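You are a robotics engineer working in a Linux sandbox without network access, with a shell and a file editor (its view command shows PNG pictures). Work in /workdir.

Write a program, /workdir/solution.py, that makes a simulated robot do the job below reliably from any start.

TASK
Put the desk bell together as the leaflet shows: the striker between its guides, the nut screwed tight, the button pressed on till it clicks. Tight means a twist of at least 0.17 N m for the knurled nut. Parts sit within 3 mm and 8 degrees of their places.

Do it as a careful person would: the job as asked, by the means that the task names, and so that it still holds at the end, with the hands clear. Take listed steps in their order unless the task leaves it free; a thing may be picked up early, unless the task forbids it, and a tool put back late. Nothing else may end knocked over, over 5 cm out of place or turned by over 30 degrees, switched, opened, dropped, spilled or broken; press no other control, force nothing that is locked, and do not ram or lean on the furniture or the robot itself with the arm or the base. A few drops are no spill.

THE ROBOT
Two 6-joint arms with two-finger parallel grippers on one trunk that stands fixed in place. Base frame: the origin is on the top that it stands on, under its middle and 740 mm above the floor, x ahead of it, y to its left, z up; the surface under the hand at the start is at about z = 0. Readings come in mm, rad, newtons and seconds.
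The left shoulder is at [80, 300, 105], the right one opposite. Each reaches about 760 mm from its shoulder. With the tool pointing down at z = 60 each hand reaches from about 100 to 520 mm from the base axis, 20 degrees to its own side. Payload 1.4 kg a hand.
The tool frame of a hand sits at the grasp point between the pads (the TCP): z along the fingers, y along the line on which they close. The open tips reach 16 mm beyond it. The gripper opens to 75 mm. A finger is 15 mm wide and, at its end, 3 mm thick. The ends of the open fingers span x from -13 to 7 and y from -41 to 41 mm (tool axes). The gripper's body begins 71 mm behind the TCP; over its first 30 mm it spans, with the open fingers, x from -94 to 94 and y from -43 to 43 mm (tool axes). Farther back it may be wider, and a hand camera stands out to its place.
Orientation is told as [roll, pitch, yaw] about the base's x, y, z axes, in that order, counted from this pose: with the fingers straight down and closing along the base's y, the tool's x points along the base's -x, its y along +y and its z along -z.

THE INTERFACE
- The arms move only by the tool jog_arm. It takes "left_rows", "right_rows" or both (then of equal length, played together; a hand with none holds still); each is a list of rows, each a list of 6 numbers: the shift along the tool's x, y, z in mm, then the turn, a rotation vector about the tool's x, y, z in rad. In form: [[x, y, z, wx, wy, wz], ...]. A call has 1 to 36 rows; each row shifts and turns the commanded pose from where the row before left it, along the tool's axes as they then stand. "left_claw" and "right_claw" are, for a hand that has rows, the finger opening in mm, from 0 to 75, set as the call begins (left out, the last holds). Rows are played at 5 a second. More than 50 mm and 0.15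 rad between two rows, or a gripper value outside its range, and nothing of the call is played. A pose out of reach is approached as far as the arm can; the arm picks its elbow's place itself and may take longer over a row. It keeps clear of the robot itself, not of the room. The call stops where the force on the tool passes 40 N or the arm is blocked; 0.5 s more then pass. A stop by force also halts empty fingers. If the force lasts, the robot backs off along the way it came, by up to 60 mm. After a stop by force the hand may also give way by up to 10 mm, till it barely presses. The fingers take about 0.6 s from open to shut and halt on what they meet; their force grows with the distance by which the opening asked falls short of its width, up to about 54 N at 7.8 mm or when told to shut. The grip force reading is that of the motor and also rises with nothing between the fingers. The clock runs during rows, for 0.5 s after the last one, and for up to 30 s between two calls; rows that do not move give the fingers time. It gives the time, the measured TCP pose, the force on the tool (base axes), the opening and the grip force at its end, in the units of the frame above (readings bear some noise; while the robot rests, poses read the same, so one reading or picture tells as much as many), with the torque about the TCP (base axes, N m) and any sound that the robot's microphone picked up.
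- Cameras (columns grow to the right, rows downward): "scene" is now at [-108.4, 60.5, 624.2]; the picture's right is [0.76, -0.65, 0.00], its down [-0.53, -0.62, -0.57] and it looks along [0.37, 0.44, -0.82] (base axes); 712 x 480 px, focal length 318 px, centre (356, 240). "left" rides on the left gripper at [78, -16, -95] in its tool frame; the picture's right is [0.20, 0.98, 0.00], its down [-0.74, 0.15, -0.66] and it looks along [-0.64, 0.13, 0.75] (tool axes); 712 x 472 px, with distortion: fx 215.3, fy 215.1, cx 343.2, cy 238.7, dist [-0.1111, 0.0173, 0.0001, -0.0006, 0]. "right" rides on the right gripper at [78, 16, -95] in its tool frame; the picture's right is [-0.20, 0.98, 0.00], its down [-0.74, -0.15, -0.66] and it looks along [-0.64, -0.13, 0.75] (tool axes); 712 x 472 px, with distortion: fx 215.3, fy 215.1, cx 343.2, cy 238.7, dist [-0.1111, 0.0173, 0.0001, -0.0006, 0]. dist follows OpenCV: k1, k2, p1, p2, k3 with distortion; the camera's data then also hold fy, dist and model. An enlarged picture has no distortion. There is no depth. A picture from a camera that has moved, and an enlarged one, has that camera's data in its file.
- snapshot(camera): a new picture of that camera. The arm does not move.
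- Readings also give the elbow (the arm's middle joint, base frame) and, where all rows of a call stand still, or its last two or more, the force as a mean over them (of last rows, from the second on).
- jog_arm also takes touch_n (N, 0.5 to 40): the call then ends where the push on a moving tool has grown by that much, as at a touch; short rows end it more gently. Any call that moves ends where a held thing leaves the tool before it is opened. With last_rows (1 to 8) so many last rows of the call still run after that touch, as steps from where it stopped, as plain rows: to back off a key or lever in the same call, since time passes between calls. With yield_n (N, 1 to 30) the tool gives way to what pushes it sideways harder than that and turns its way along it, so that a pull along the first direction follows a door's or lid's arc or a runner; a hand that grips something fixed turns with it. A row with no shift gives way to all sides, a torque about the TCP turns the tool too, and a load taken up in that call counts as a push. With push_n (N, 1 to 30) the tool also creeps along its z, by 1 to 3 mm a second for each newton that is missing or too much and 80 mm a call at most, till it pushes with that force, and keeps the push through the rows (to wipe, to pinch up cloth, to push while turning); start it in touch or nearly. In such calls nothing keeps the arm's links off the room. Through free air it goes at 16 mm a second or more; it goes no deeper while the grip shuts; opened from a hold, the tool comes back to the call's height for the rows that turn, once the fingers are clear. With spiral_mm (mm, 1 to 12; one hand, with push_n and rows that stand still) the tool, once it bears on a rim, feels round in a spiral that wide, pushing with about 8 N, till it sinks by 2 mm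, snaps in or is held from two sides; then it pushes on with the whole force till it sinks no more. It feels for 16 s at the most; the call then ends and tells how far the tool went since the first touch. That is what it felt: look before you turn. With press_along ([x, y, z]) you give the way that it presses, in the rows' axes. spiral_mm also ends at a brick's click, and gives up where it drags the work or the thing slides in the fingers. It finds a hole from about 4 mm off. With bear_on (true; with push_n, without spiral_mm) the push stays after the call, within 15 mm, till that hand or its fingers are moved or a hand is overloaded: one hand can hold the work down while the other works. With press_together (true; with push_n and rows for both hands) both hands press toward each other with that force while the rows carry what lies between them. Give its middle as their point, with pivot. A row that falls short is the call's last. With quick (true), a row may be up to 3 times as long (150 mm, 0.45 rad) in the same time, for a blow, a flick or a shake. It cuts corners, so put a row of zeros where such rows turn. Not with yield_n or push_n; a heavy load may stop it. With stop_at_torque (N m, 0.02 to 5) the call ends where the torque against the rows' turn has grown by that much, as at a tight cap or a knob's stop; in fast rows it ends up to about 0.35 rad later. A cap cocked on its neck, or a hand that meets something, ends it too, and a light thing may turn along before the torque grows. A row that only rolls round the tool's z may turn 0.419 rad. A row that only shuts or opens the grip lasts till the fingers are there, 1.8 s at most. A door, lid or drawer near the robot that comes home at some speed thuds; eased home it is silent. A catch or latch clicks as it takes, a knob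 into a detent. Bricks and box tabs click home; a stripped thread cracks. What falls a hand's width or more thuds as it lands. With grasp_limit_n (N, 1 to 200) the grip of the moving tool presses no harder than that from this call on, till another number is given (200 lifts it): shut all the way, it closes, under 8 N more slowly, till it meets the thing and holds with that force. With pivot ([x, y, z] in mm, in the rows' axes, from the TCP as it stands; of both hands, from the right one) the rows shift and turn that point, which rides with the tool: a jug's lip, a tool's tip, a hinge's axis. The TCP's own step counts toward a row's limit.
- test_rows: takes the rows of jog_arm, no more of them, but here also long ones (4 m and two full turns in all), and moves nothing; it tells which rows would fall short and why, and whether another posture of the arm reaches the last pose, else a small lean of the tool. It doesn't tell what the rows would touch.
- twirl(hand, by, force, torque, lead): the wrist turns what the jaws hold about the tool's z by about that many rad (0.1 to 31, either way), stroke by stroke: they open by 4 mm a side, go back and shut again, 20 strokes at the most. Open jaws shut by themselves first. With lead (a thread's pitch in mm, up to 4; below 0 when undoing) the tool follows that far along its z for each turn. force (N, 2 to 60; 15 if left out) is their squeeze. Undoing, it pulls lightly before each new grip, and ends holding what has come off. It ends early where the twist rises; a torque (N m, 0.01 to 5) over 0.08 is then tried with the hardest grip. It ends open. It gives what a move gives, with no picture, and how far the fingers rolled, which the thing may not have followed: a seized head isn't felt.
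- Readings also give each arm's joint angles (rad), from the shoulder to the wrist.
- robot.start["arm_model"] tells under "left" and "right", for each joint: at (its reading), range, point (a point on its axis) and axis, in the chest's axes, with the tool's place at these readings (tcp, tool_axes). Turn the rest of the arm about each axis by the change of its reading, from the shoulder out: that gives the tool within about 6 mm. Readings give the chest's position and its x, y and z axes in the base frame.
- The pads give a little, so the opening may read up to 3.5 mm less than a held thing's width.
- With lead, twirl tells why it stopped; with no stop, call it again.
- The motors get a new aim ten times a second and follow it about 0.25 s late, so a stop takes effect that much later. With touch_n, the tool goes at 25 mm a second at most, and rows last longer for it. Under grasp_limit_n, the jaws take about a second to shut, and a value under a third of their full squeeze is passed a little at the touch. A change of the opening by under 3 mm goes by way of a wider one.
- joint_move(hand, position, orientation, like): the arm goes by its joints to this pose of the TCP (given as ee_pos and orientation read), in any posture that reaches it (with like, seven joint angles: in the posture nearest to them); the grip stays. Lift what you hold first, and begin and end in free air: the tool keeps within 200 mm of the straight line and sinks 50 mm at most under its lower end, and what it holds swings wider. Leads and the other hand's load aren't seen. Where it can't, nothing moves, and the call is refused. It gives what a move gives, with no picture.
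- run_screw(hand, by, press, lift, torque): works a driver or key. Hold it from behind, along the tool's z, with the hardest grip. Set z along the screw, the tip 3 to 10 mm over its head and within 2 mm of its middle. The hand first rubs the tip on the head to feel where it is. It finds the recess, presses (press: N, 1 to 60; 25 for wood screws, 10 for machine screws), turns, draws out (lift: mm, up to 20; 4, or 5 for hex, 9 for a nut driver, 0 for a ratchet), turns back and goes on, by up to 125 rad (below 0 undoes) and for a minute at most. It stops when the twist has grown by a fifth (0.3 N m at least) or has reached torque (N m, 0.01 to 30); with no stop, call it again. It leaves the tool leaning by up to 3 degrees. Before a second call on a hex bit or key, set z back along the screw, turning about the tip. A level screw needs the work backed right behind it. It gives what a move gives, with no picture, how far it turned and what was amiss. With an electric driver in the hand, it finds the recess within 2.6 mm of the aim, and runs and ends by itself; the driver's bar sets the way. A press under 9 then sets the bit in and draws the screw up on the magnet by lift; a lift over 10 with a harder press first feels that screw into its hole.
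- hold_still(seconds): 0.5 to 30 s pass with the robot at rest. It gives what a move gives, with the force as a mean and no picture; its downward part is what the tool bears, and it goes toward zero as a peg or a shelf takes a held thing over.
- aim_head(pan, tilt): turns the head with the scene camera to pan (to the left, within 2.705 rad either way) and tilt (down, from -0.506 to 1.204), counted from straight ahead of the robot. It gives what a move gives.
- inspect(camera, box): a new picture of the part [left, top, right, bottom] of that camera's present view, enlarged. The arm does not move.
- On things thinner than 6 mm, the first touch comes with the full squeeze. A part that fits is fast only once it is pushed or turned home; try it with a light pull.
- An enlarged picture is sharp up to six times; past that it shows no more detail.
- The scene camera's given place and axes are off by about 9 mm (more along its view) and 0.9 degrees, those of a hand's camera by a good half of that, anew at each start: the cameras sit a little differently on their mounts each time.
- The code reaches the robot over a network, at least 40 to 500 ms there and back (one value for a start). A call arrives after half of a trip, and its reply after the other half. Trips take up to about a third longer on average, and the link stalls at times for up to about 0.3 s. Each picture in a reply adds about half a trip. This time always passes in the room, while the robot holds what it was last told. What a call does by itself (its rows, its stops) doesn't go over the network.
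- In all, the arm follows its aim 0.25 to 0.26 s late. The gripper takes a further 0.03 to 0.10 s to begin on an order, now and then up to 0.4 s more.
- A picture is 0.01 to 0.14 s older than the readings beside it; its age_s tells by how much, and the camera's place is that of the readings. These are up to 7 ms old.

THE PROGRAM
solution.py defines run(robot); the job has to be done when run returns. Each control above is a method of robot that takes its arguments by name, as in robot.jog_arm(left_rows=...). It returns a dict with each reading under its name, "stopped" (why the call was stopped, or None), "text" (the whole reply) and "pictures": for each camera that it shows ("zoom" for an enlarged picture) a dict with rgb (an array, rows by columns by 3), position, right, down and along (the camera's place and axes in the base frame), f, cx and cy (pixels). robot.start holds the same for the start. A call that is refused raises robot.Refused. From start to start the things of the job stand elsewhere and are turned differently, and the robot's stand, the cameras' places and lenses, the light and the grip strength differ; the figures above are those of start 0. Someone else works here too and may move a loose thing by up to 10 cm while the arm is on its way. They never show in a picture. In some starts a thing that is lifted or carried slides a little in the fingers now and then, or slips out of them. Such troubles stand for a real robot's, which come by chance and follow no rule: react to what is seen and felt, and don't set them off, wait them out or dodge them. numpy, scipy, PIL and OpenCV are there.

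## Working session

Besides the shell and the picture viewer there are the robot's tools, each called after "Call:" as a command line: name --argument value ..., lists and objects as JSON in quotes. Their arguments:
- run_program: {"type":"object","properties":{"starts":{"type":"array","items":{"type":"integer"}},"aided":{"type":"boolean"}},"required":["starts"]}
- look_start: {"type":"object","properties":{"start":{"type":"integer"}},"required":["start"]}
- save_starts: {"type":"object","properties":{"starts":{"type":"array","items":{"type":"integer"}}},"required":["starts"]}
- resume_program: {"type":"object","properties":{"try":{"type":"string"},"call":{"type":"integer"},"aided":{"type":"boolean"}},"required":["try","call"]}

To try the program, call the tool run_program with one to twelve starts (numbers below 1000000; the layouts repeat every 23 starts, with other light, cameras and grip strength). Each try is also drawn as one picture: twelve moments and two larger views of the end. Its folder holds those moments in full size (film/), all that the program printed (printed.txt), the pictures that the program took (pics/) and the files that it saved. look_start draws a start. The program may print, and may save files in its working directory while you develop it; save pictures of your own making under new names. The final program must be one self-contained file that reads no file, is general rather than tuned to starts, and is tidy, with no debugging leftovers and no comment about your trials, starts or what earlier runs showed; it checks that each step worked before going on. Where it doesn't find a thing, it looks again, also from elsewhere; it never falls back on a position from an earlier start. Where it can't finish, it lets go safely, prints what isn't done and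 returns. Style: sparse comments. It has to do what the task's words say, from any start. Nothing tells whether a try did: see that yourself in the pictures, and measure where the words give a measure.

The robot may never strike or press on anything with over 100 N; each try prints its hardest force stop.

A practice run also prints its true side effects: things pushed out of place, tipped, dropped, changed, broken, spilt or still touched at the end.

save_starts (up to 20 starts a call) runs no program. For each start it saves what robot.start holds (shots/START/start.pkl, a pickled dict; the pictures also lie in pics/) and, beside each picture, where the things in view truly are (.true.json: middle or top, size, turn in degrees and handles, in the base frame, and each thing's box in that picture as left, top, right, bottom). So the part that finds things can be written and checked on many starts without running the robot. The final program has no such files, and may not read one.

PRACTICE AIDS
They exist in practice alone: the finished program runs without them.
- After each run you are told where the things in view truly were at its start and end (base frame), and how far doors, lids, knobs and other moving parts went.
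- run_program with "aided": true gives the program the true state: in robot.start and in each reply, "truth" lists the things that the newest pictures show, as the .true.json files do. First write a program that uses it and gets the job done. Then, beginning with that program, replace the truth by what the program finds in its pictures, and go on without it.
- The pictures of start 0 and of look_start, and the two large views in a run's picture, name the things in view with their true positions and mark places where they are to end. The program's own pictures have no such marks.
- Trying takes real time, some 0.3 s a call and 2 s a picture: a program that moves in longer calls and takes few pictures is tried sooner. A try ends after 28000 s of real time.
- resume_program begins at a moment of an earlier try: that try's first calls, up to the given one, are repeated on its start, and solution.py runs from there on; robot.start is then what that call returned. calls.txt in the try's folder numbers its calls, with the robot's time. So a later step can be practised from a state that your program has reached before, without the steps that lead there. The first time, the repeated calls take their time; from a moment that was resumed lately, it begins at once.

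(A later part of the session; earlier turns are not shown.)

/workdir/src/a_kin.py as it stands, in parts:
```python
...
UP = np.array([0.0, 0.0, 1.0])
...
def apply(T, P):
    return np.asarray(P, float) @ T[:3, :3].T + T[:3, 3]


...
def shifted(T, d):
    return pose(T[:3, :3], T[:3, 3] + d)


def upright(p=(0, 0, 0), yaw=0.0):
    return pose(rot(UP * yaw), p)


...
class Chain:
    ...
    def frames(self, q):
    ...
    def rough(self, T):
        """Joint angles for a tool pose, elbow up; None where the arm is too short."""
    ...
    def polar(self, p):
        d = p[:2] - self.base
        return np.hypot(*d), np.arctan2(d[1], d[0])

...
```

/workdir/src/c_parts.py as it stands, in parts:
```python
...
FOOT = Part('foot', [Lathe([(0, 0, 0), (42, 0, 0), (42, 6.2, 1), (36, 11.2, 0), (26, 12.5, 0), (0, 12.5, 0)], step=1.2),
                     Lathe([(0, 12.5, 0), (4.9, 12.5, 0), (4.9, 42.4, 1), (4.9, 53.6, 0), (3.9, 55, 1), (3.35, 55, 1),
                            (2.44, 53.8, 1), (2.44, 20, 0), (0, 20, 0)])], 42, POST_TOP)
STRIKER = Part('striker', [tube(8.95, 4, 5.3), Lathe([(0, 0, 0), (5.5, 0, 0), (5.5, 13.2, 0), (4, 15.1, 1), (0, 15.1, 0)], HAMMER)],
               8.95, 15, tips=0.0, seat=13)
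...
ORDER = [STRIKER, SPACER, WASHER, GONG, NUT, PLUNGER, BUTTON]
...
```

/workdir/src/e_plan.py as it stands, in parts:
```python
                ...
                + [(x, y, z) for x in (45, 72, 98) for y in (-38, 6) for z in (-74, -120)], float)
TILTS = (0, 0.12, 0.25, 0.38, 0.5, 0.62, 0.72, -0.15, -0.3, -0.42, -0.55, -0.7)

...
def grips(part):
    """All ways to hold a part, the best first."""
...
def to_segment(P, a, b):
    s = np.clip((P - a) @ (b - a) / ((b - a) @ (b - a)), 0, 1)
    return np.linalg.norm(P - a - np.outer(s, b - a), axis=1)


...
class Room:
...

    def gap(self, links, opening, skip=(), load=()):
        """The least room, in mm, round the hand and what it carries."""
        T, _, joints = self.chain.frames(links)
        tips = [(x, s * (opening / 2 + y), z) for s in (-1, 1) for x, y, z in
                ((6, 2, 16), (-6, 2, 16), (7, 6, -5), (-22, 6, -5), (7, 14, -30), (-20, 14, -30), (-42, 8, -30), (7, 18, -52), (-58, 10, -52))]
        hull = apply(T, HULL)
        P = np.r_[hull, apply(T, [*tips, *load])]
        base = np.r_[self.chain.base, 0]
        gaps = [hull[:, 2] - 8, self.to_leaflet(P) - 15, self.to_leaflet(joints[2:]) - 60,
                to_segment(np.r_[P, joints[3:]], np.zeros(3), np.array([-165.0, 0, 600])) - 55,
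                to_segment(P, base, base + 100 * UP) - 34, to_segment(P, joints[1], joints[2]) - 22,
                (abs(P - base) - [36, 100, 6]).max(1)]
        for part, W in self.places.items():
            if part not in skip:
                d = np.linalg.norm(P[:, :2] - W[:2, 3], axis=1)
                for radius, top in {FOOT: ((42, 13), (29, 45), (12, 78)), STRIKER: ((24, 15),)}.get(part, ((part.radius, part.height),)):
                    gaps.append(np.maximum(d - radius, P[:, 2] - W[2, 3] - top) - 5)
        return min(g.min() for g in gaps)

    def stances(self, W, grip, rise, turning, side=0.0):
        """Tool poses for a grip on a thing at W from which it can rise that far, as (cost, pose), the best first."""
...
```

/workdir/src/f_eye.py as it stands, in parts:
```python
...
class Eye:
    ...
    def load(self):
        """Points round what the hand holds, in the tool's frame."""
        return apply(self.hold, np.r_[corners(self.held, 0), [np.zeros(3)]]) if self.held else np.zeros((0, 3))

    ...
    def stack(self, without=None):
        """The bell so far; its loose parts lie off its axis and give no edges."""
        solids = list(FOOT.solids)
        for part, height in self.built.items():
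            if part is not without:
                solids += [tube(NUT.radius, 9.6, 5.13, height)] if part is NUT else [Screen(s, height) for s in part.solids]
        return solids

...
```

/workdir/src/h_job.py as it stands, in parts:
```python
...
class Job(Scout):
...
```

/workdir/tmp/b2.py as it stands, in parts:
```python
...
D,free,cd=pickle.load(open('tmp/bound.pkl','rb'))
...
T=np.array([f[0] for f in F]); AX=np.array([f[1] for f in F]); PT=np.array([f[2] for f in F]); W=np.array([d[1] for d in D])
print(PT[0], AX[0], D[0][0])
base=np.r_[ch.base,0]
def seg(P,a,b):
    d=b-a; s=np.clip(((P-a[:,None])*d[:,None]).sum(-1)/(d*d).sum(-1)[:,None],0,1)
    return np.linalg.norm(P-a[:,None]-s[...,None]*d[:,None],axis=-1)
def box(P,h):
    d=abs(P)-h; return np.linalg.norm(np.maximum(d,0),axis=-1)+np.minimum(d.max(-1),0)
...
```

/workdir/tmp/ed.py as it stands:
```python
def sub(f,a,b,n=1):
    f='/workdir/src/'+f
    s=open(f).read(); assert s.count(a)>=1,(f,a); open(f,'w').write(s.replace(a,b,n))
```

```bash
cd /workdir && cat > tmp/b4.py <<'E'
import sys
exec(open('tmp/b2.py').read().split('fing0=')[0])
fing0=np.array([(0,2,10,6),(-5,4,-10,10),(-18,6,-25,15),(-10,8,-50,18),(-45,10,-50,16)],float)
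body0=np.array([(-85,35,-85,12),(-85,-35,-85,12),(75,-16,-95,25),(45,-16,-85,15)],float)
# half x, half y, top, shoulder r, shoulder out, shoulder z, arm r
x0=np.r_[fing0.ravel(),body0.ravel(),40,106,70,52,20,105,35]
def unpack(x): return x[:fing0.size].reshape(-1,4),x[fing0.size:fing0.size+body0.size].reshape(-1,4),x[fing0.size+body0.size:]
def parts(x):
    f,b,o=unpack(x); n=len(T)
    fp=np.concatenate([f[None,:,:3]*[1,s,1]+(W[:,None,None]/2*np.array([0,s,0])) for s in (1,-1)],1)
    P=np.concatenate([fp,np.tile(b[:,:3],(n,1,1))],1); R=np.r_[f[:,3],f[:,3],b[:,3]]
    P=np.einsum('nij,nkj->nki',T[:,:3,:3],P)+T[:,None,:3,3]
    B=np.tile(base,(n,1)); out=np.cross(AX[:,1],UP)*np.sign((np.cross(AX[:,1],UP)*(T[:,:3,3]-B)).sum(1))[:,None]
    sh=B+[0,0,105]+20*out
    el=PT[:,2]-AX[:,1]*((PT[:,2]-sh)*AX[:,1]).sum(1)[:,None]
    A=box(P-base,o[:3])
    return np.stack([A, np.linalg.norm(P-(B+UP*o[5]+o[4]*out)[:,None],axis=-1)-o[3], seg(P,sh,el)-o[6]],-1)-R[:,None]
def res(x,k):
    d=parts(x).reshape(len(T),-1); m=d.min(1)
    return np.r_[m-np.log(np.exp(-k*(d-m[:,None])).sum(1))/k, 0.05*(x-x0)]
x=x0
for k in (0.4,0.8,1.5,4):
    x=least_squares(res,x,args=(k,),loss='soft_l1',f_scale=1.5,max_nfev=60).x
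    d=parts(x); m=d.reshape(len(T),-1).min(1)
    print(k,np.percentile(m,[0,2,10,50,90,98,100]))
for a in unpack(x): print(a)
i=d.reshape(len(T),-1).argmin(1)
print(sorted(collections.Counter((int(a//3),int(a%3)) for a in i).items()))
for ob in (0,1,2): print(ob,np.percentile(m[i%3==ob],[2,10,50,90,98]))
for j in np.argsort(-abs(m))[:14]: print(round(m[j],1),np.round(D[j][1:8],2).tolist(),divmod(int(i[j]),3))
E
./py tmp/b4.py | tail -36
```

```text
 [ 0.5 -0.9  0. ]
 [ 0.5 -0.9  0. ]
 [-0.9 -0.5  0. ]
 [ 0.   0.   1. ]] [ 2.6 -0.7  2.4  1.5  1.6 -1.3]
0.4 [-16.9  -7.4  -3.7   0.5   4.3   7.4  33.2]
0.8 [-19.4  -7.2  -3.4   0.1   3.6   6.7  32.6]
1.5 [-20.4  -7.5  -3.5  -0.    3.5   6.6  32.6]
4 [-20.7  -7.8  -3.6  -0.    3.6   6.5  32.7]
[[ -9.7   7.1   8.9  36.7]
 [  5.5   4.5   1.   40.3]
 [-36.1   2.6 -30.1  50.5]
 [ -2.3  11.1 -54.3  52.1]
 [-57.2  -2.8 -72.4  70.5]]
[[  -7.5   35.3  -79.1   49.4]
 [ -85.   -35.   -85.    12. ]
 [  81.8  -19.6 -139.6   57.6]
 [  21.8  -75.7  -74.4    7.6]]
[  4.6  74.8  49.8  19.8   2.2 106.4  11.5]
[((0, 0), 23), ((1, 0), 63), ((1, 2), 13), ((2, 0), 22), ((2, 2), 4), ((3, 0), 31), ((3, 2), 50), ((4, 0), 8), ((4, 2), 12), ((5, 0), 26), ((6, 0), 54), ((6, 2), 17), ((7, 0), 12), ((7, 2), 7), ((8, 0), 18), ((8, 2), 44), ((9, 0), 4), ((9, 2), 11), ((10, 0), 1), ((10, 2), 17), ((12, 1), 2), ((12, 2), 151), ((13, 2), 9)]
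0 [-8.2 -4.1 -0.   3.8  6.9]
1 [-0.5 -0.4 -0.1  0.3  0.3]
2 [-7.  -3.3 -0.   3.2  6. ]
32.7 [26.6, -2.48, 0.84, 0.79, 1.04, -0.29, 117.0] (0, 0)
-20.7 [73.6, -2.32, 55.07, 0.31, 0.46, -0.0, 69.0] (0, 0)
-13.5 [44.8, -1.62, 57.23, 0.19, 1.09, -0.0, 95.0] (0, 0)
-12.8 [73.6, -0.78, 3.46, -0.35, 0.83, -0.34, 153.0] (12, 2)
11.4 [44.8, -2.54, 20.18, -0.07, 0.3, 0.21, 112.0] (12, 2)
-10.3 [44.8, 0.44, 36.67, -0.2, 0.55, -0.29, 140.0] (12, 2)
-9.8 [26.6, 0.57, 15.63, 0.66, 0.56, -0.1, 53.0] (1, 0)
-9.1 [44.8, 0.27, 55.79, -0.25, 0.38, 0.32, 94.0] (3, 2)
-9.1 [44.8, 0.22, 6.69, 0.62, 0.42, 0.06, 45.0] (1, 0)
-9.0 [44.8, 0.48, 6.86, 0.59, 0.85, 0.07, 58.0] (0, 0)
8.8 [73.6, -0.67, 7.04, -0.14, 1.27, 0.0, 136.0] (3, 2)
-8.6 [26.6, 0.01, 0.64, -0.27, -0.65, -0.0, 177.0] (12, 2)
8.4 [44.8, -1.27, 32.21, 0.54, -0.05, 0.0, 119.0] (6, 0)
8.3 [44.8, -2.24, 55.21, 0.53, -0.75, -0.02, 85.0] (1, 0)
```

```bash
cd /workdir && cat > tmp/b5.py <<'E'
import sys
exec(open('tmp/b2.py').read().split('fing0=')[0].replace('print(PT','0 and print(PT'))
FING=np.array([(6,2,16),(-6,2,16),(7,6,-5),(-22,6,-5),(7,14,-30),(-20,14,-30),(-42,8,-30),(7,18,-52),(-58,10,-52)],float)
HULL=np.array([(x, y, z) for x in (-94, -60, -25, 10) for y in (-45, 0, 45) for z in (-71, -101, -140)]+ [(x, y, z) for x in (45, 72, 98) for y in (-38, 6) for z in (-74, -120)], float)
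SETS={'old':(FING,HULL),
 'new':(np.array([(6,2,16),(-6,2,16),(7,6,-5),(-22,6,-5),(7,14,-30),(-20,14,-30),(-42,10,-30),(5,21,-56),(-24,22,-56),(-55,22,-60)],float),
        np.array([(x, y, z) for x in (-94, -60, -25) for y in (-44, 0, 44) for z in (-74, -101, -140)]+ [(x, y, z) for x,z in ((20,-76),(52,-78),(85,-77),(90,-105),(75,-135)) for y in (-28,-4)], float))}
for name,(f,b) in SETS.items():
    n=len(T)
    fp=np.concatenate([f[None]*[1,s,1]+(W[:,None,None]/2*np.array([0,s,0])) for s in (1,-1)],1)
    P=np.concatenate([fp,np.tile(b,(n,1,1))],1)
    P=np.einsum('nij,nkj->nki',T[:,:3,:3],P)+T[:,None,:3,3]
    def parts(o):
        return np.stack([box(P-base,o[:3]), np.linalg.norm(P-PT[:,1][:,None],axis=-1)-o[3], seg(P,PT[:,1],PT[:,2])-o[4]],-1)
    def res(o,k=2):
        d=parts(o).reshape(n,-1); m=d.min(1); return m-np.log(np.exp(-k*(d-m[:,None])).sum(1))/k
    o=least_squares(res,[44,114,74,54,37.],loss='soft_l1',f_scale=2).x
    d=parts(o); m=d.reshape(n,-1).min(1); i=d.reshape(n,-1).argmin(1)
    print(name,o,np.percentile(m,[0,2,10,50,90,98,100]))
    for ob in (0,1,2): print('  ',ob,(i%3==ob).sum(),np.percentile(m[i%3==ob],[2,10,50,90,98]))
    print([(int(k),int(((i//3)==k).sum()),round(float(np.median(m[i//3==k])),1)) for k in np.unique(i//3)])
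E
./py tmp/b5.py
```

```text
old [ 40.6 107.4  75.   47.2 -96.9] [-23.7 -17.9 -10.6   0.2   6.9  16.1  34.3]
   0 275 [-12.8  -7.1   0.    5.9   9.8]
   1 324 [-20.  -12.7   0.5   8.2  21.7]Traceback (most recent call last):
  File "/workdir/tmp/b5.py", line 20, in <module>
    for ob in (0,1,2): print('  ',ob,(i%3==ob).sum(),np.percentile(m[i%3==ob],[2,10,50,90,98]))
                                                     ~~~~~~~~~~~~~^^^^^^^^^^^^^^^^^^^^^^^^^^^^
    return _quantile_unchecked(
        a, q, axis, out, overwrite_input, method, keepdims, weights)
    return _ureduce(a,
                    func=_quantile_ureduce_func,
    ...<5 lines>...
                    overwrite_input=overwrite_input,
                    method=method)
    r = func(a, **kwargs)
    result = _quantile(arr,
                       quantiles=q,
    ...<2 lines>...
                       out=out,
                       weights=wgt)
    slices_having_nans = np.isnan(arr[-1, ...])
                                  ~~~^^^^^^^^^
IndexError: index -1 is out of bounds for axis 0 with size 0
```

```bash
cd /workdir && sed -i 's/return m-np.log(np.exp(-k\*(d-m\[:,None\])).sum(1))\/k$/return np.r_[m-np.log(np.exp(-k*(d-m[:,None])).sum(1))\/k,0.3*(o-[44,114,74,54,37.])]/; s/for ob in (0,1,2): print/for ob in np.unique(i%3): print/' tmp/b5.py && ./py tmp/b5.py
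```

```text
old [ 40.9 108.6  69.1  46.5  22. ] [-22.9 -17.1 -10.1   0.3   6.3  10.5  34. ]
   0 260 [-11.3  -7.3   0.3   5.5   7.6]
   1 307 [-19.5 -12.1   0.5   7.4  11.7]
   2 32 [-11.1  -8.8   0.5   7.   10.1]
[(0, 52, -2.6), (1, 16, -1.6), (2, 17, 3.4), (3, 15, 2.3), (4, 23, 2.8), (5, 10, 1.8), (6, 12, 2.8), (7, 27, 3.6), (8, 4, 5.6), (9, 48, -1.5), (10, 20, 0.2), (11, 15, 2.2), (12, 11, 1.2), (13, 30, 2.1), (14, 17, 4.3), (15, 8, 3.4), (16, 12, 6.0), (18, 1, 6.0), (24, 1, -4.5), (27, 3, 10.5), (33, 2, 10.7), (36, 8, 5.1), (37, 3, -7.0), (42, 11, 7.7), (43, 5, 6.5), (45, 8, 3.1), (46, 3, -5.2), (51, 22, 0.7), (52, 13, -0.7), (53, 1, 9.6), (54, 15, -5.6), (56, 6, -8.4), (58, 11, -6.8), (60, 14, -11.8), (62, 52, -4.5), (63, 8, -4.2), (64, 65, -5.4), (65, 10, -6.9)]
new [ 39.5 107.2  73.3  51.2  33.1] [-15.4 -11.8  -6.    0.    5.5   9.2  35.4]
   0 258 [-11.8  -6.2   0.    5.5   7.8]
   1 313 [-11.7  -5.7  -0.1   5.4  10.4]
   2 28 [-7.  -5.6 -0.1  5.3  6.7]
[(0, 45, -1.8), (1, 13, -1.5), (2, 17, -0.7), (3, 12, 0.2), (4, 28, -0.1), (5, 11, 0.0), (6, 14, 2.2), (7, 53, 1.5), (8, 15, 1.1), (9, 7, 3.4), (10, 47, -1.1), (11, 18, 0.4), (12, 16, -1.0), (13, 8, 0.1), (14, 34, -2.1), (15, 11, -1.1), (16, 9, 2.2), (17, 23, 1.9), (18, 13, -1.3), (19, 4, 1.7), (26, 1, -3.6), (29, 2, 5.5), (30, 1, -3.3), (38, 4, 1.1), (39, 3, -10.8), (44, 8, 1.1), (45, 8, 2.6), (47, 1, 2.1), (49, 15, -1.5), (50, 9, -5.7), (51, 51, 0.0), (52, 70, -1.4), (53, 12, 1.3), (54, 14, 1.1), (56, 2, 1.6)]
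```

```bash
cd /workdir && cat > tmp/b6.py <<'E'
import sys
exec(open('tmp/b2.py').read().split('fing0=')[0].replace('print(PT','0 and print(PT'))
rng=np.random.default_rng(int(sys.argv[1]))
fing0=np.array([(-3,4,8,6),(2,5,-5,8),(-30,4,-25,18),(-5,10,-50,20),(-50,2,-65,30)],float)
body0=np.array([(80,-18,-95,22),(50,-16,-85,15),(75,-18,-130,22)],float)
def unpack(x): return x[:fing0.size].reshape(-1,4),x[fing0.size:fing0.size+body0.size].reshape(-1,4),x[fing0.size+body0.size:]
n=len(T); B=np.tile(base,(n,1)); ey=np.array([0,1.,0])
def parts(x):
    f,b,o=unpack(x)
    fp=np.concatenate([f[None,:,:3]*[1,s,1]+(W[:,None,None]/2*np.array([0,s,0])) for s in (1,-1)],1)
    P=np.concatenate([fp,np.tile(b[:,:3],(n,1,1))],1); R=np.r_[f[:,3],f[:,3],b[:,3]]
    P=np.einsum('nij,nkj->nki',T[:,:3,:3],P)+T[:,None,:3,3]
    A=box(P-base-UP*o[3],np.r_[abs(o[0]),o[1],abs(o[2])])-o[4]
    return np.stack([A, np.linalg.norm(P-(PT[:,1]*[1,1,0]+UP*o[6]+o[7]*(PT[:,1]-B)*[1,1,0]/20)[:,None],axis=-1)-o[5], seg(P,PT[:,1],PT[:,2])-o[8]],-1)-R[:,None]
best=None
for trial in range(3):
    x0=np.r_[fing0.ravel(),body0.ravel(),10,80,15,30,30,46,105,0,32]
    def res(x,k):
        d=parts(x).reshape(n,-1); m=d.min(1)
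        return np.r_[m-np.log(np.exp(-k*(d-m[:,None])).sum(1))/k, 0.04*(x-x0)]
    x=x0+rng.normal(0,4,len(x0))
    for k in (0.3,0.8,3):
        r=least_squares(res,x,args=(k,),loss='soft_l1',f_scale=1.5,max_nfev=30); x=r.x
    d=parts(x); m=d.reshape(n,-1).min(1)
    print(round(r.cost),np.percentile(m,[0,2,10,50,90,98,100]),unpack(x)[2])
    if best is None or r.cost<best[0]: best=r.cost,x
x=best[1]; d=parts(x); m=d.reshape(n,-1).min(1)
for a in unpack(x): print(a)
i=d.reshape(n,-1).argmin(1)
print(sorted(collections.Counter((int(a//3),int(a%3)) for a in i).items()))
E
(./py tmp/b6.py 1 > tmp/o1.txt & ./py tmp/b6.py 2 > tmp/o2.txt; wait); cat tmp/o1.txt tmp/o2.txt
```

```text
1348 [-19.9  -7.4  -3.4   0.    4.    6.6  39.1] [  6.7  76.9  -0.   46.2  31.5  44.6 104.3  -0.7  26.9]
1345 [-19.   -7.   -3.3  -0.    4.1   7.1  39. ] [  6.9  77.2   0.   46.5  28.5  44.5 104.   -3.6  24.3]
1380 [-18.5  -7.   -3.5  -0.    4.1   7.2  39.2] [  6.9  77.1   0.   46.4  29.1  43.1 105.   -1.5  23.2]
[[-11.5  11.9  15.2   0.4]
 [  1.4   1.2  -2.4  16.3]
 [-33.6   0.3 -28.7  22.4]
 [ -1.4  13.4 -60.6  21.8]
 [-58.1  -3.7 -72.   42. ]]
[[  85.5  -21.9  -76.1   11.6]
 [  62.1  -29.6  -53.7   -6.4]
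 [  88.3  -17.1 -103.4   20.9]]
[  6.9  77.2   0.   46.5  28.5  44.5 104.   -3.6  24.3]
[((0, 0), 13), ((1, 0), 75), ((1, 1), 19), ((2, 0), 20), ((2, 1), 5), ((3, 0), 29), ((3, 1), 65), ((4, 0), 9), ((4, 1), 14), ((5, 0), 12), ((6, 0), 70), ((6, 1), 26), ((7, 0), 15), ((7, 1), 6), ((8, 0), 14), ((8, 1), 44), ((9, 0), 4), ((9, 1), 12), ((10, 0), 5), ((10, 1), 52), ((10, 2), 14), ((11, 0), 1), ((11, 1), 3), ((12, 1), 54), ((12, 2), 18)]
1349 [-18.9  -7.   -3.3   0.    4.1   6.9  39.1] [  7.2  77.4   0.   46.5  29.6  44.  104.7  -1.6  25.7]
1284 [-20.7  -6.5  -3.5  -0.    3.4   6.3  39.5] [  7.5  77.5   0.   44.7  31.3  44.  105.3  -0.   26.1]
1237 [-21.9  -6.4  -2.9  -0.1   3.2   6.3  39.7] [ -5.9  76.1  -0.   44.7  32.7  43.1 104.5   0.6  26. ]
[[  0.2   0.   10.   11.3]
 [  4.7   6.5 -14.7   9. ]
 [-31.8   2.  -23.8  16.9]
 [ -1.9  13.4 -60.9  19.5]
 [-58.1  -0.6 -71.4  37. ]]
[[  35.2  -37.8  -91.2   -4. ]
 [  82.7  -20.9  -69.4    8.3]
 [  85.2  -17.4 -104.2   21. ]]
[ -5.9  76.1  -0.   44.7  32.7  43.1 104.5   0.6  26. ]
[((0, 0), 61), ((0, 1), 7), ((1, 0), 32), ((1, 1), 13), ((2, 0), 22), ((2, 1), 5), ((3, 0), 26), ((3, 1), 63), ((4, 0), 9), ((4, 1), 15), ((5, 0), 63), ((5, 1), 6), ((6, 0), 22), ((6, 1), 20), ((7, 0), 17), ((7, 1), 7), ((8, 0), 13), ((8, 1), 40), ((9, 0), 4), ((9, 1), 11), ((10, 1), 1), ((11, 0), 7), ((11, 1), 58), ((11, 2), 12), ((12, 1), 53), ((12, 2), 12)]
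```

```bash
cd /workdir && cat > tmp/b7.py <<'E'
import sys
exec(open('tmp/b2.py').read().split('fing0=')[0].replace('print(PT','0 and print(PT'))
rng=np.random.default_rng(int(sys.argv[1]))
fing0=np.array([(0,0,10,11),(5,6,-15,9),(-32,2,-24,17),(-2,13,-61,20),(-58,0,-71,37)],float)
body0=np.array([(83,-21,-69,8),(85,-17,-104,21)],float)
def unpack(x): return x[:fing0.size].reshape(-1,4),x[fing0.size:fing0.size+body0.size].reshape(-1,4),x[fing0.size+body0.size:]
n=len(T); B=np.tile(base,(n,1)); ey=np.array([0,1.,0])
def parts(x):
    f,b,o=unpack(x)
    fp=np.concatenate([f[None,:,:3]*[1,s,1]+(W[:,None,None]/2*np.array([0,s,0])) for s in (1,-1)],1)
    P=np.concatenate([fp,np.tile(b[:,:3],(n,1,1))],1); R=np.r_[f[:,3],f[:,3],b[:,3]]
    P=np.einsum('nij,nkj->nki',T[:,:3,:3],P)+T[:,None,:3,3]
    return np.stack([seg(P,B+[0,-o[0],o[1]],B+[0,o[0],o[1]])-o[2], np.linalg.norm(P-PT[:,1][:,None],axis=-1)-o[3], seg(P,PT[:,1],PT[:,2])-o[4]],-1)-R[:,None]
best=None
for trial in range(3):
    x0=np.r_[fing0.ravel(),body0.ravel(),72,45,38,43,26]
    def res(x,k):
        d=parts(x).reshape(n,-1); m=d.min(1)
        return np.r_[m-np.log(np.exp(-k*(d-m[:,None])).sum(1))/k, 0.06*(x-x0)]
    x=x0+rng.normal(0,3,len(x0))*(trial>0)
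    for k in (0.8,3):
        r=least_squares(res,x,args=(k,),loss='soft_l1',f_scale=1.5,max_nfev=30); x=r.x
    x=np.round(x); d=parts(x); m=d.reshape(n,-1).min(1)
    print(round(r.cost),np.percentile(m,[0,2,10,50,90,98,100]),unpack(x)[2])
    if best is None or r.cost<best[0]: best=r.cost,x
x=best[1]; d=parts(x); m=d.reshape(n,-1).min(1)
for a in unpack(x): print(a.astype(int).tolist())
i=d.reshape(n,-1).argmin(1)
for j in np.argsort(-m)[:8]: print(round(m[j],1),np.round(D[j][1:8],2).tolist(),divmod(int(i[j]),3))
E
(./py tmp/b7.py 1 > tmp/o1.txt & ./py tmp/b7.py 2 > tmp/o2.txt; wait); cat tmp/o1.txt tmp/o2.txt
```

```text
1162 [-22.8  -6.7  -2.8   0.2   3.1   6.5  38.5] [71. 44. 39. 44. 27.]
1162 [-22.8  -6.7  -2.8   0.2   3.1   6.5  38.5] [71. 44. 39. 44. 27.]
1162 [-22.8  -6.7  -2.8   0.2   3.1   6.5  38.5] [71. 44. 39. 44. 27.]
[[0, 0, 6, 12], [2, 10, -37, 13], [-34, 4, -24, 15], [-2, 17, -66, 16], [-59, -6, -72, 42]]
[[81, -21, -72, 10], [87, -17, -104, 19]]
[71, 44, 39, 44, 27]
38.5 [26.6, -2.48, 0.84, 0.79, 1.04, -0.29, 117.0] (0, 0)
10.3 [26.6, 0.63, 19.27, -0.34, 1.47, 0.0, 143.0] (4, 0)
10.0 [44.8, -0.74, 53.5, -0.18, -0.71, 0.26, 163.0] (10, 1)
9.7 [44.8, -0.54, 36.43, -0.24, -0.86, 0.32, 171.0] (11, 1)
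9.4 [44.8, -0.92, 37.32, -0.07, -0.71, 0.28, 156.0] (10, 1)
7.3 [44.8, -0.69, 32.06, 0.23, -0.8, 0.24, 106.0] (10, 1)
7.2 [26.6, -0.81, 30.91, -0.29, 1.53, -0.0, 137.0] (3, 1)
7.2 [26.6, -2.41, 6.4, 0.23, 0.03, -0.18, 137.0] (10, 1)
1162 [-22.8  -6.7  -2.8   0.2   3.1   6.5  38.5] [71. 44. 39. 44. 27.]
1162 [-22.8  -6.7  -2.8   0.2   3.1   6.5  38.5] [71. 44. 39. 44. 27.]
1162 [-22.8  -6.7  -2.8   0.2   3.1   6.5  38.5] [71. 44. 39. 44. 27.]
[[0, 0, 6, 12], [2, 10, -37, 13], [-34, 4, -24, 15], [-2, 17, -66, 16], [-59, -6, -72, 42]]
[[81, -21, -72, 10], [87, -17, -104, 19]]
[71, 44, 39, 44, 27]
38.5 [26.6, -2.48, 0.84, 0.79, 1.04, -0.29, 117.0] (0, 0)
10.3 [26.6, 0.63, 19.27, -0.34, 1.47, 0.0, 143.0] (4, 0)
10.0 [44.8, -0.74, 53.5, -0.18, -0.71, 0.26, 163.0] (10, 1)
9.7 [44.8, -0.54, 36.43, -0.24, -0.86, 0.32, 171.0] (11, 1)
9.4 [44.8, -0.92, 37.32, -0.07, -0.71, 0.28, 156.0] (10, 1)
7.3 [44.8, -0.69, 32.06, 0.23, -0.8, 0.24, 106.0] (10, 1)
7.2 [26.6, -0.81, 30.91, -0.29, 1.53, -0.0, 137.0] (3, 1)
7.2 [26.6, -2.41, 6.4, 0.23, 0.03, -0.18, 137.0] (10, 1)
```

```bash
cd /workdir && ./py - <<'E'
from ed import sub
sub('e_plan.py',"""TILTS = (""","""FINGER_BALLS = ((0, 0, 6, 12), (2, 10, -37, 13), (-34, 4, -24, 15), (-2, 17, -66, 16), (-59, -6, -72, 42))
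CAMERA_BALLS = ((81, -21, -72, 10), (87, -17, -104, 19))
TILTS = (""")
sub('e_plan.py',"""    def gap(self, links, opening, skip=(), load=()):
""","""    def clearance(self, links, opening):
        \"\"\"About how far, in mm, the hand is from where the robot would hold it off its own body.\"\"\"
        T, _, joints = self.chain.frames(links - self.arm.body.x[:6])
        balls = np.r_[[(x, s * (opening / 2 + y), z, r) for s in (-1, 1) for x, y, z, r in FINGER_BALLS], CAMERA_BALLS]
        P, base = apply(T, balls[:, :3]), np.r_[self.chain.base, 44]
        gaps = [to_segment(P, base - [0, 71, 0], base + [0, 71, 0]) - 39, np.linalg.norm(P - joints[1], axis=1) - 44,
                to_segment(P, joints[1], joints[2]) - 27]
        return (gaps - balls[:, 3]).min()

    def gap(self, links, opening, skip=(), load=()):
""")
E
cat > tmp/off.py <<'E'
import pickle, json, glob, numpy as np, sys, time
src=''.join(open(f).read() for f in sorted(glob.glob('src/[a-h]_*.py')))
exec(src)
np.set_printoptions(precision=2, suppress=True, linewidth=200)
Job.note=lambda *a:None
class Fake:
    class Refused(Exception): pass
    def __init__(self,s): self.start=pickle.load(open(f'shots/{s}/start.pkl','rb')); self.tests=0
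    def test_rows(self,**k): self.tests+=1; return {}
NAMES={'foot':FOOT,**{p.name:p for p in ORDER}}
def truth(s):
    T={}
    for s2 in (s,s+23,s+46):
        for f in glob.glob(f'shots/{s2}/pics/*.true.json'):
            for t in json.load(open(f))['things']: T[t['name'].split()[-1]]=t
    return T
def setup(s):
    job=Job(Fake(s)); T=truth(s)
    for n,t in T.items():
        c=np.array(t['centre'],float); yaw=np.radians(t['yaw'])
        if n in NAMES:
            p=NAMES[n]; W=upright([c[0],c[1],p.rest],yaw)
            if p is STRIKER: W=W@upright([-7.2,0,0])
            job.places[p]=W
        if n=='leaflet': job.room.leaflet=upright([c[0],c[1],0],yaw)
    return job
E
cat > tmp/n1.py <<'E'
exec(open('tmp/off.py').read())
for s in range(23):
    job=setup(s); room=job.room
    for part,W in job.places.items():
        r,az=job.chain.polar(W[:3,3])
        if r<125:
            best=[(-99,),(-99,),(-99,)]
            for g in grips(part):
                for cost,T in room.stances(W,g,28,part is not STRIKER):
                    c=[room.clearance(job.chain.rough(shifted(T,z*UP)),g.opening) for z in (0,14,28)]
                    q=job.chain.rough(shifted(T,-T[:3,2]*28/-T[2,2]))
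                    if room.gap(job.chain.rough(T),g.opening,[part])<=0: continue
                    for k,v in enumerate((c[0],min(c),min(c[0],room.clearance(q,g.opening)))):
                        if v>best[k][0]: best[k]=(round(float(v),1),g.tilt,g.level is not g,round(float(job.chain.rough(T)[5]),1))
            print(s,part.name,int(r),int(np.degrees(az)),best)
E
./py tmp/n1.py
```

```text
0 button 95 -1 [(38.5, -0.55, True, 0.5), (32.4, -0.55, True, 0.4), (38.5, -0.55, True, 0.5)]
1 button 85 11 [(24.9, -0.55, True, 0.5), (16.9, -0.7, False, 0.3), (24.9, -0.55, True, 0.5)]
2 button 88 -40 [(22.8, -0.42, True, 0.5), (16.1, -0.3, True, 0.5), (22.8, -0.42, True, 0.5)]
4 button 94 -58 [(10.2, -0.3, False, 0.4), (1.8, -0.3, True, 0.2), (10.2, -0.3, False, 0.4)]
5 button 84 24 [(20.0, -0.3, True, 0.5), (14.2, -0.42, True, 0.4), (20.0, -0.3, True, 0.5)]
8 gong 105 -33 [(35.9, -0.7, False, 0.2), (34.5, -0.7, False, 0.2), (35.9, -0.7, False, 0.2)]
8 button 85 -143 [(14.6, -0.42, True, -0.6), (8.1, -0.55, True, -0.5), (14.6, -0.42, True, -0.6)]
9 nut 120 -43 [(41.2, -0.42, False, 0.4), (36.7, -0.3, True, 0.6), (41.2, -0.42, False, 0.4)]
10 striker 117 10 [(52.2, -0.7, False, 0.3), (47.9, -0.7, False, 0.3), (52.2, -0.7, False, 0.3)]
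10 spacer 112 -44 [(31.9, -0.3, True, 0.6), (30.3, -0.3, True, 0.6), (31.9, -0.3, True, 0.6)]
14 striker 82 -129 [(12.7, -0.55, True, -0.5), (12.7, -0.55, True, -0.5), (12.7, -0.55, True, -0.5)]
16 button 89 -47 [(16.4, -0.3, False, 0.4), (10.1, -0.3, True, 0.6), (16.4, -0.3, False, 0.4)]
18 striker 107 -4 [(63.2, -0.55, True, 0.5), (55.6, -0.55, True, 0.5), (63.2, -0.55, True, 0.5)]
18 nut 106 -55 [(21.4, -0.3, False, 0.4), (15.2, -0.3, False, 0.4), (21.4, -0.3, False, 0.4)]
19 button 109 54 [(19.4, -0.55, True, -0.5), (14.9, -0.42, True, -0.5), (19.4, -0.55, True, -0.5)]
```

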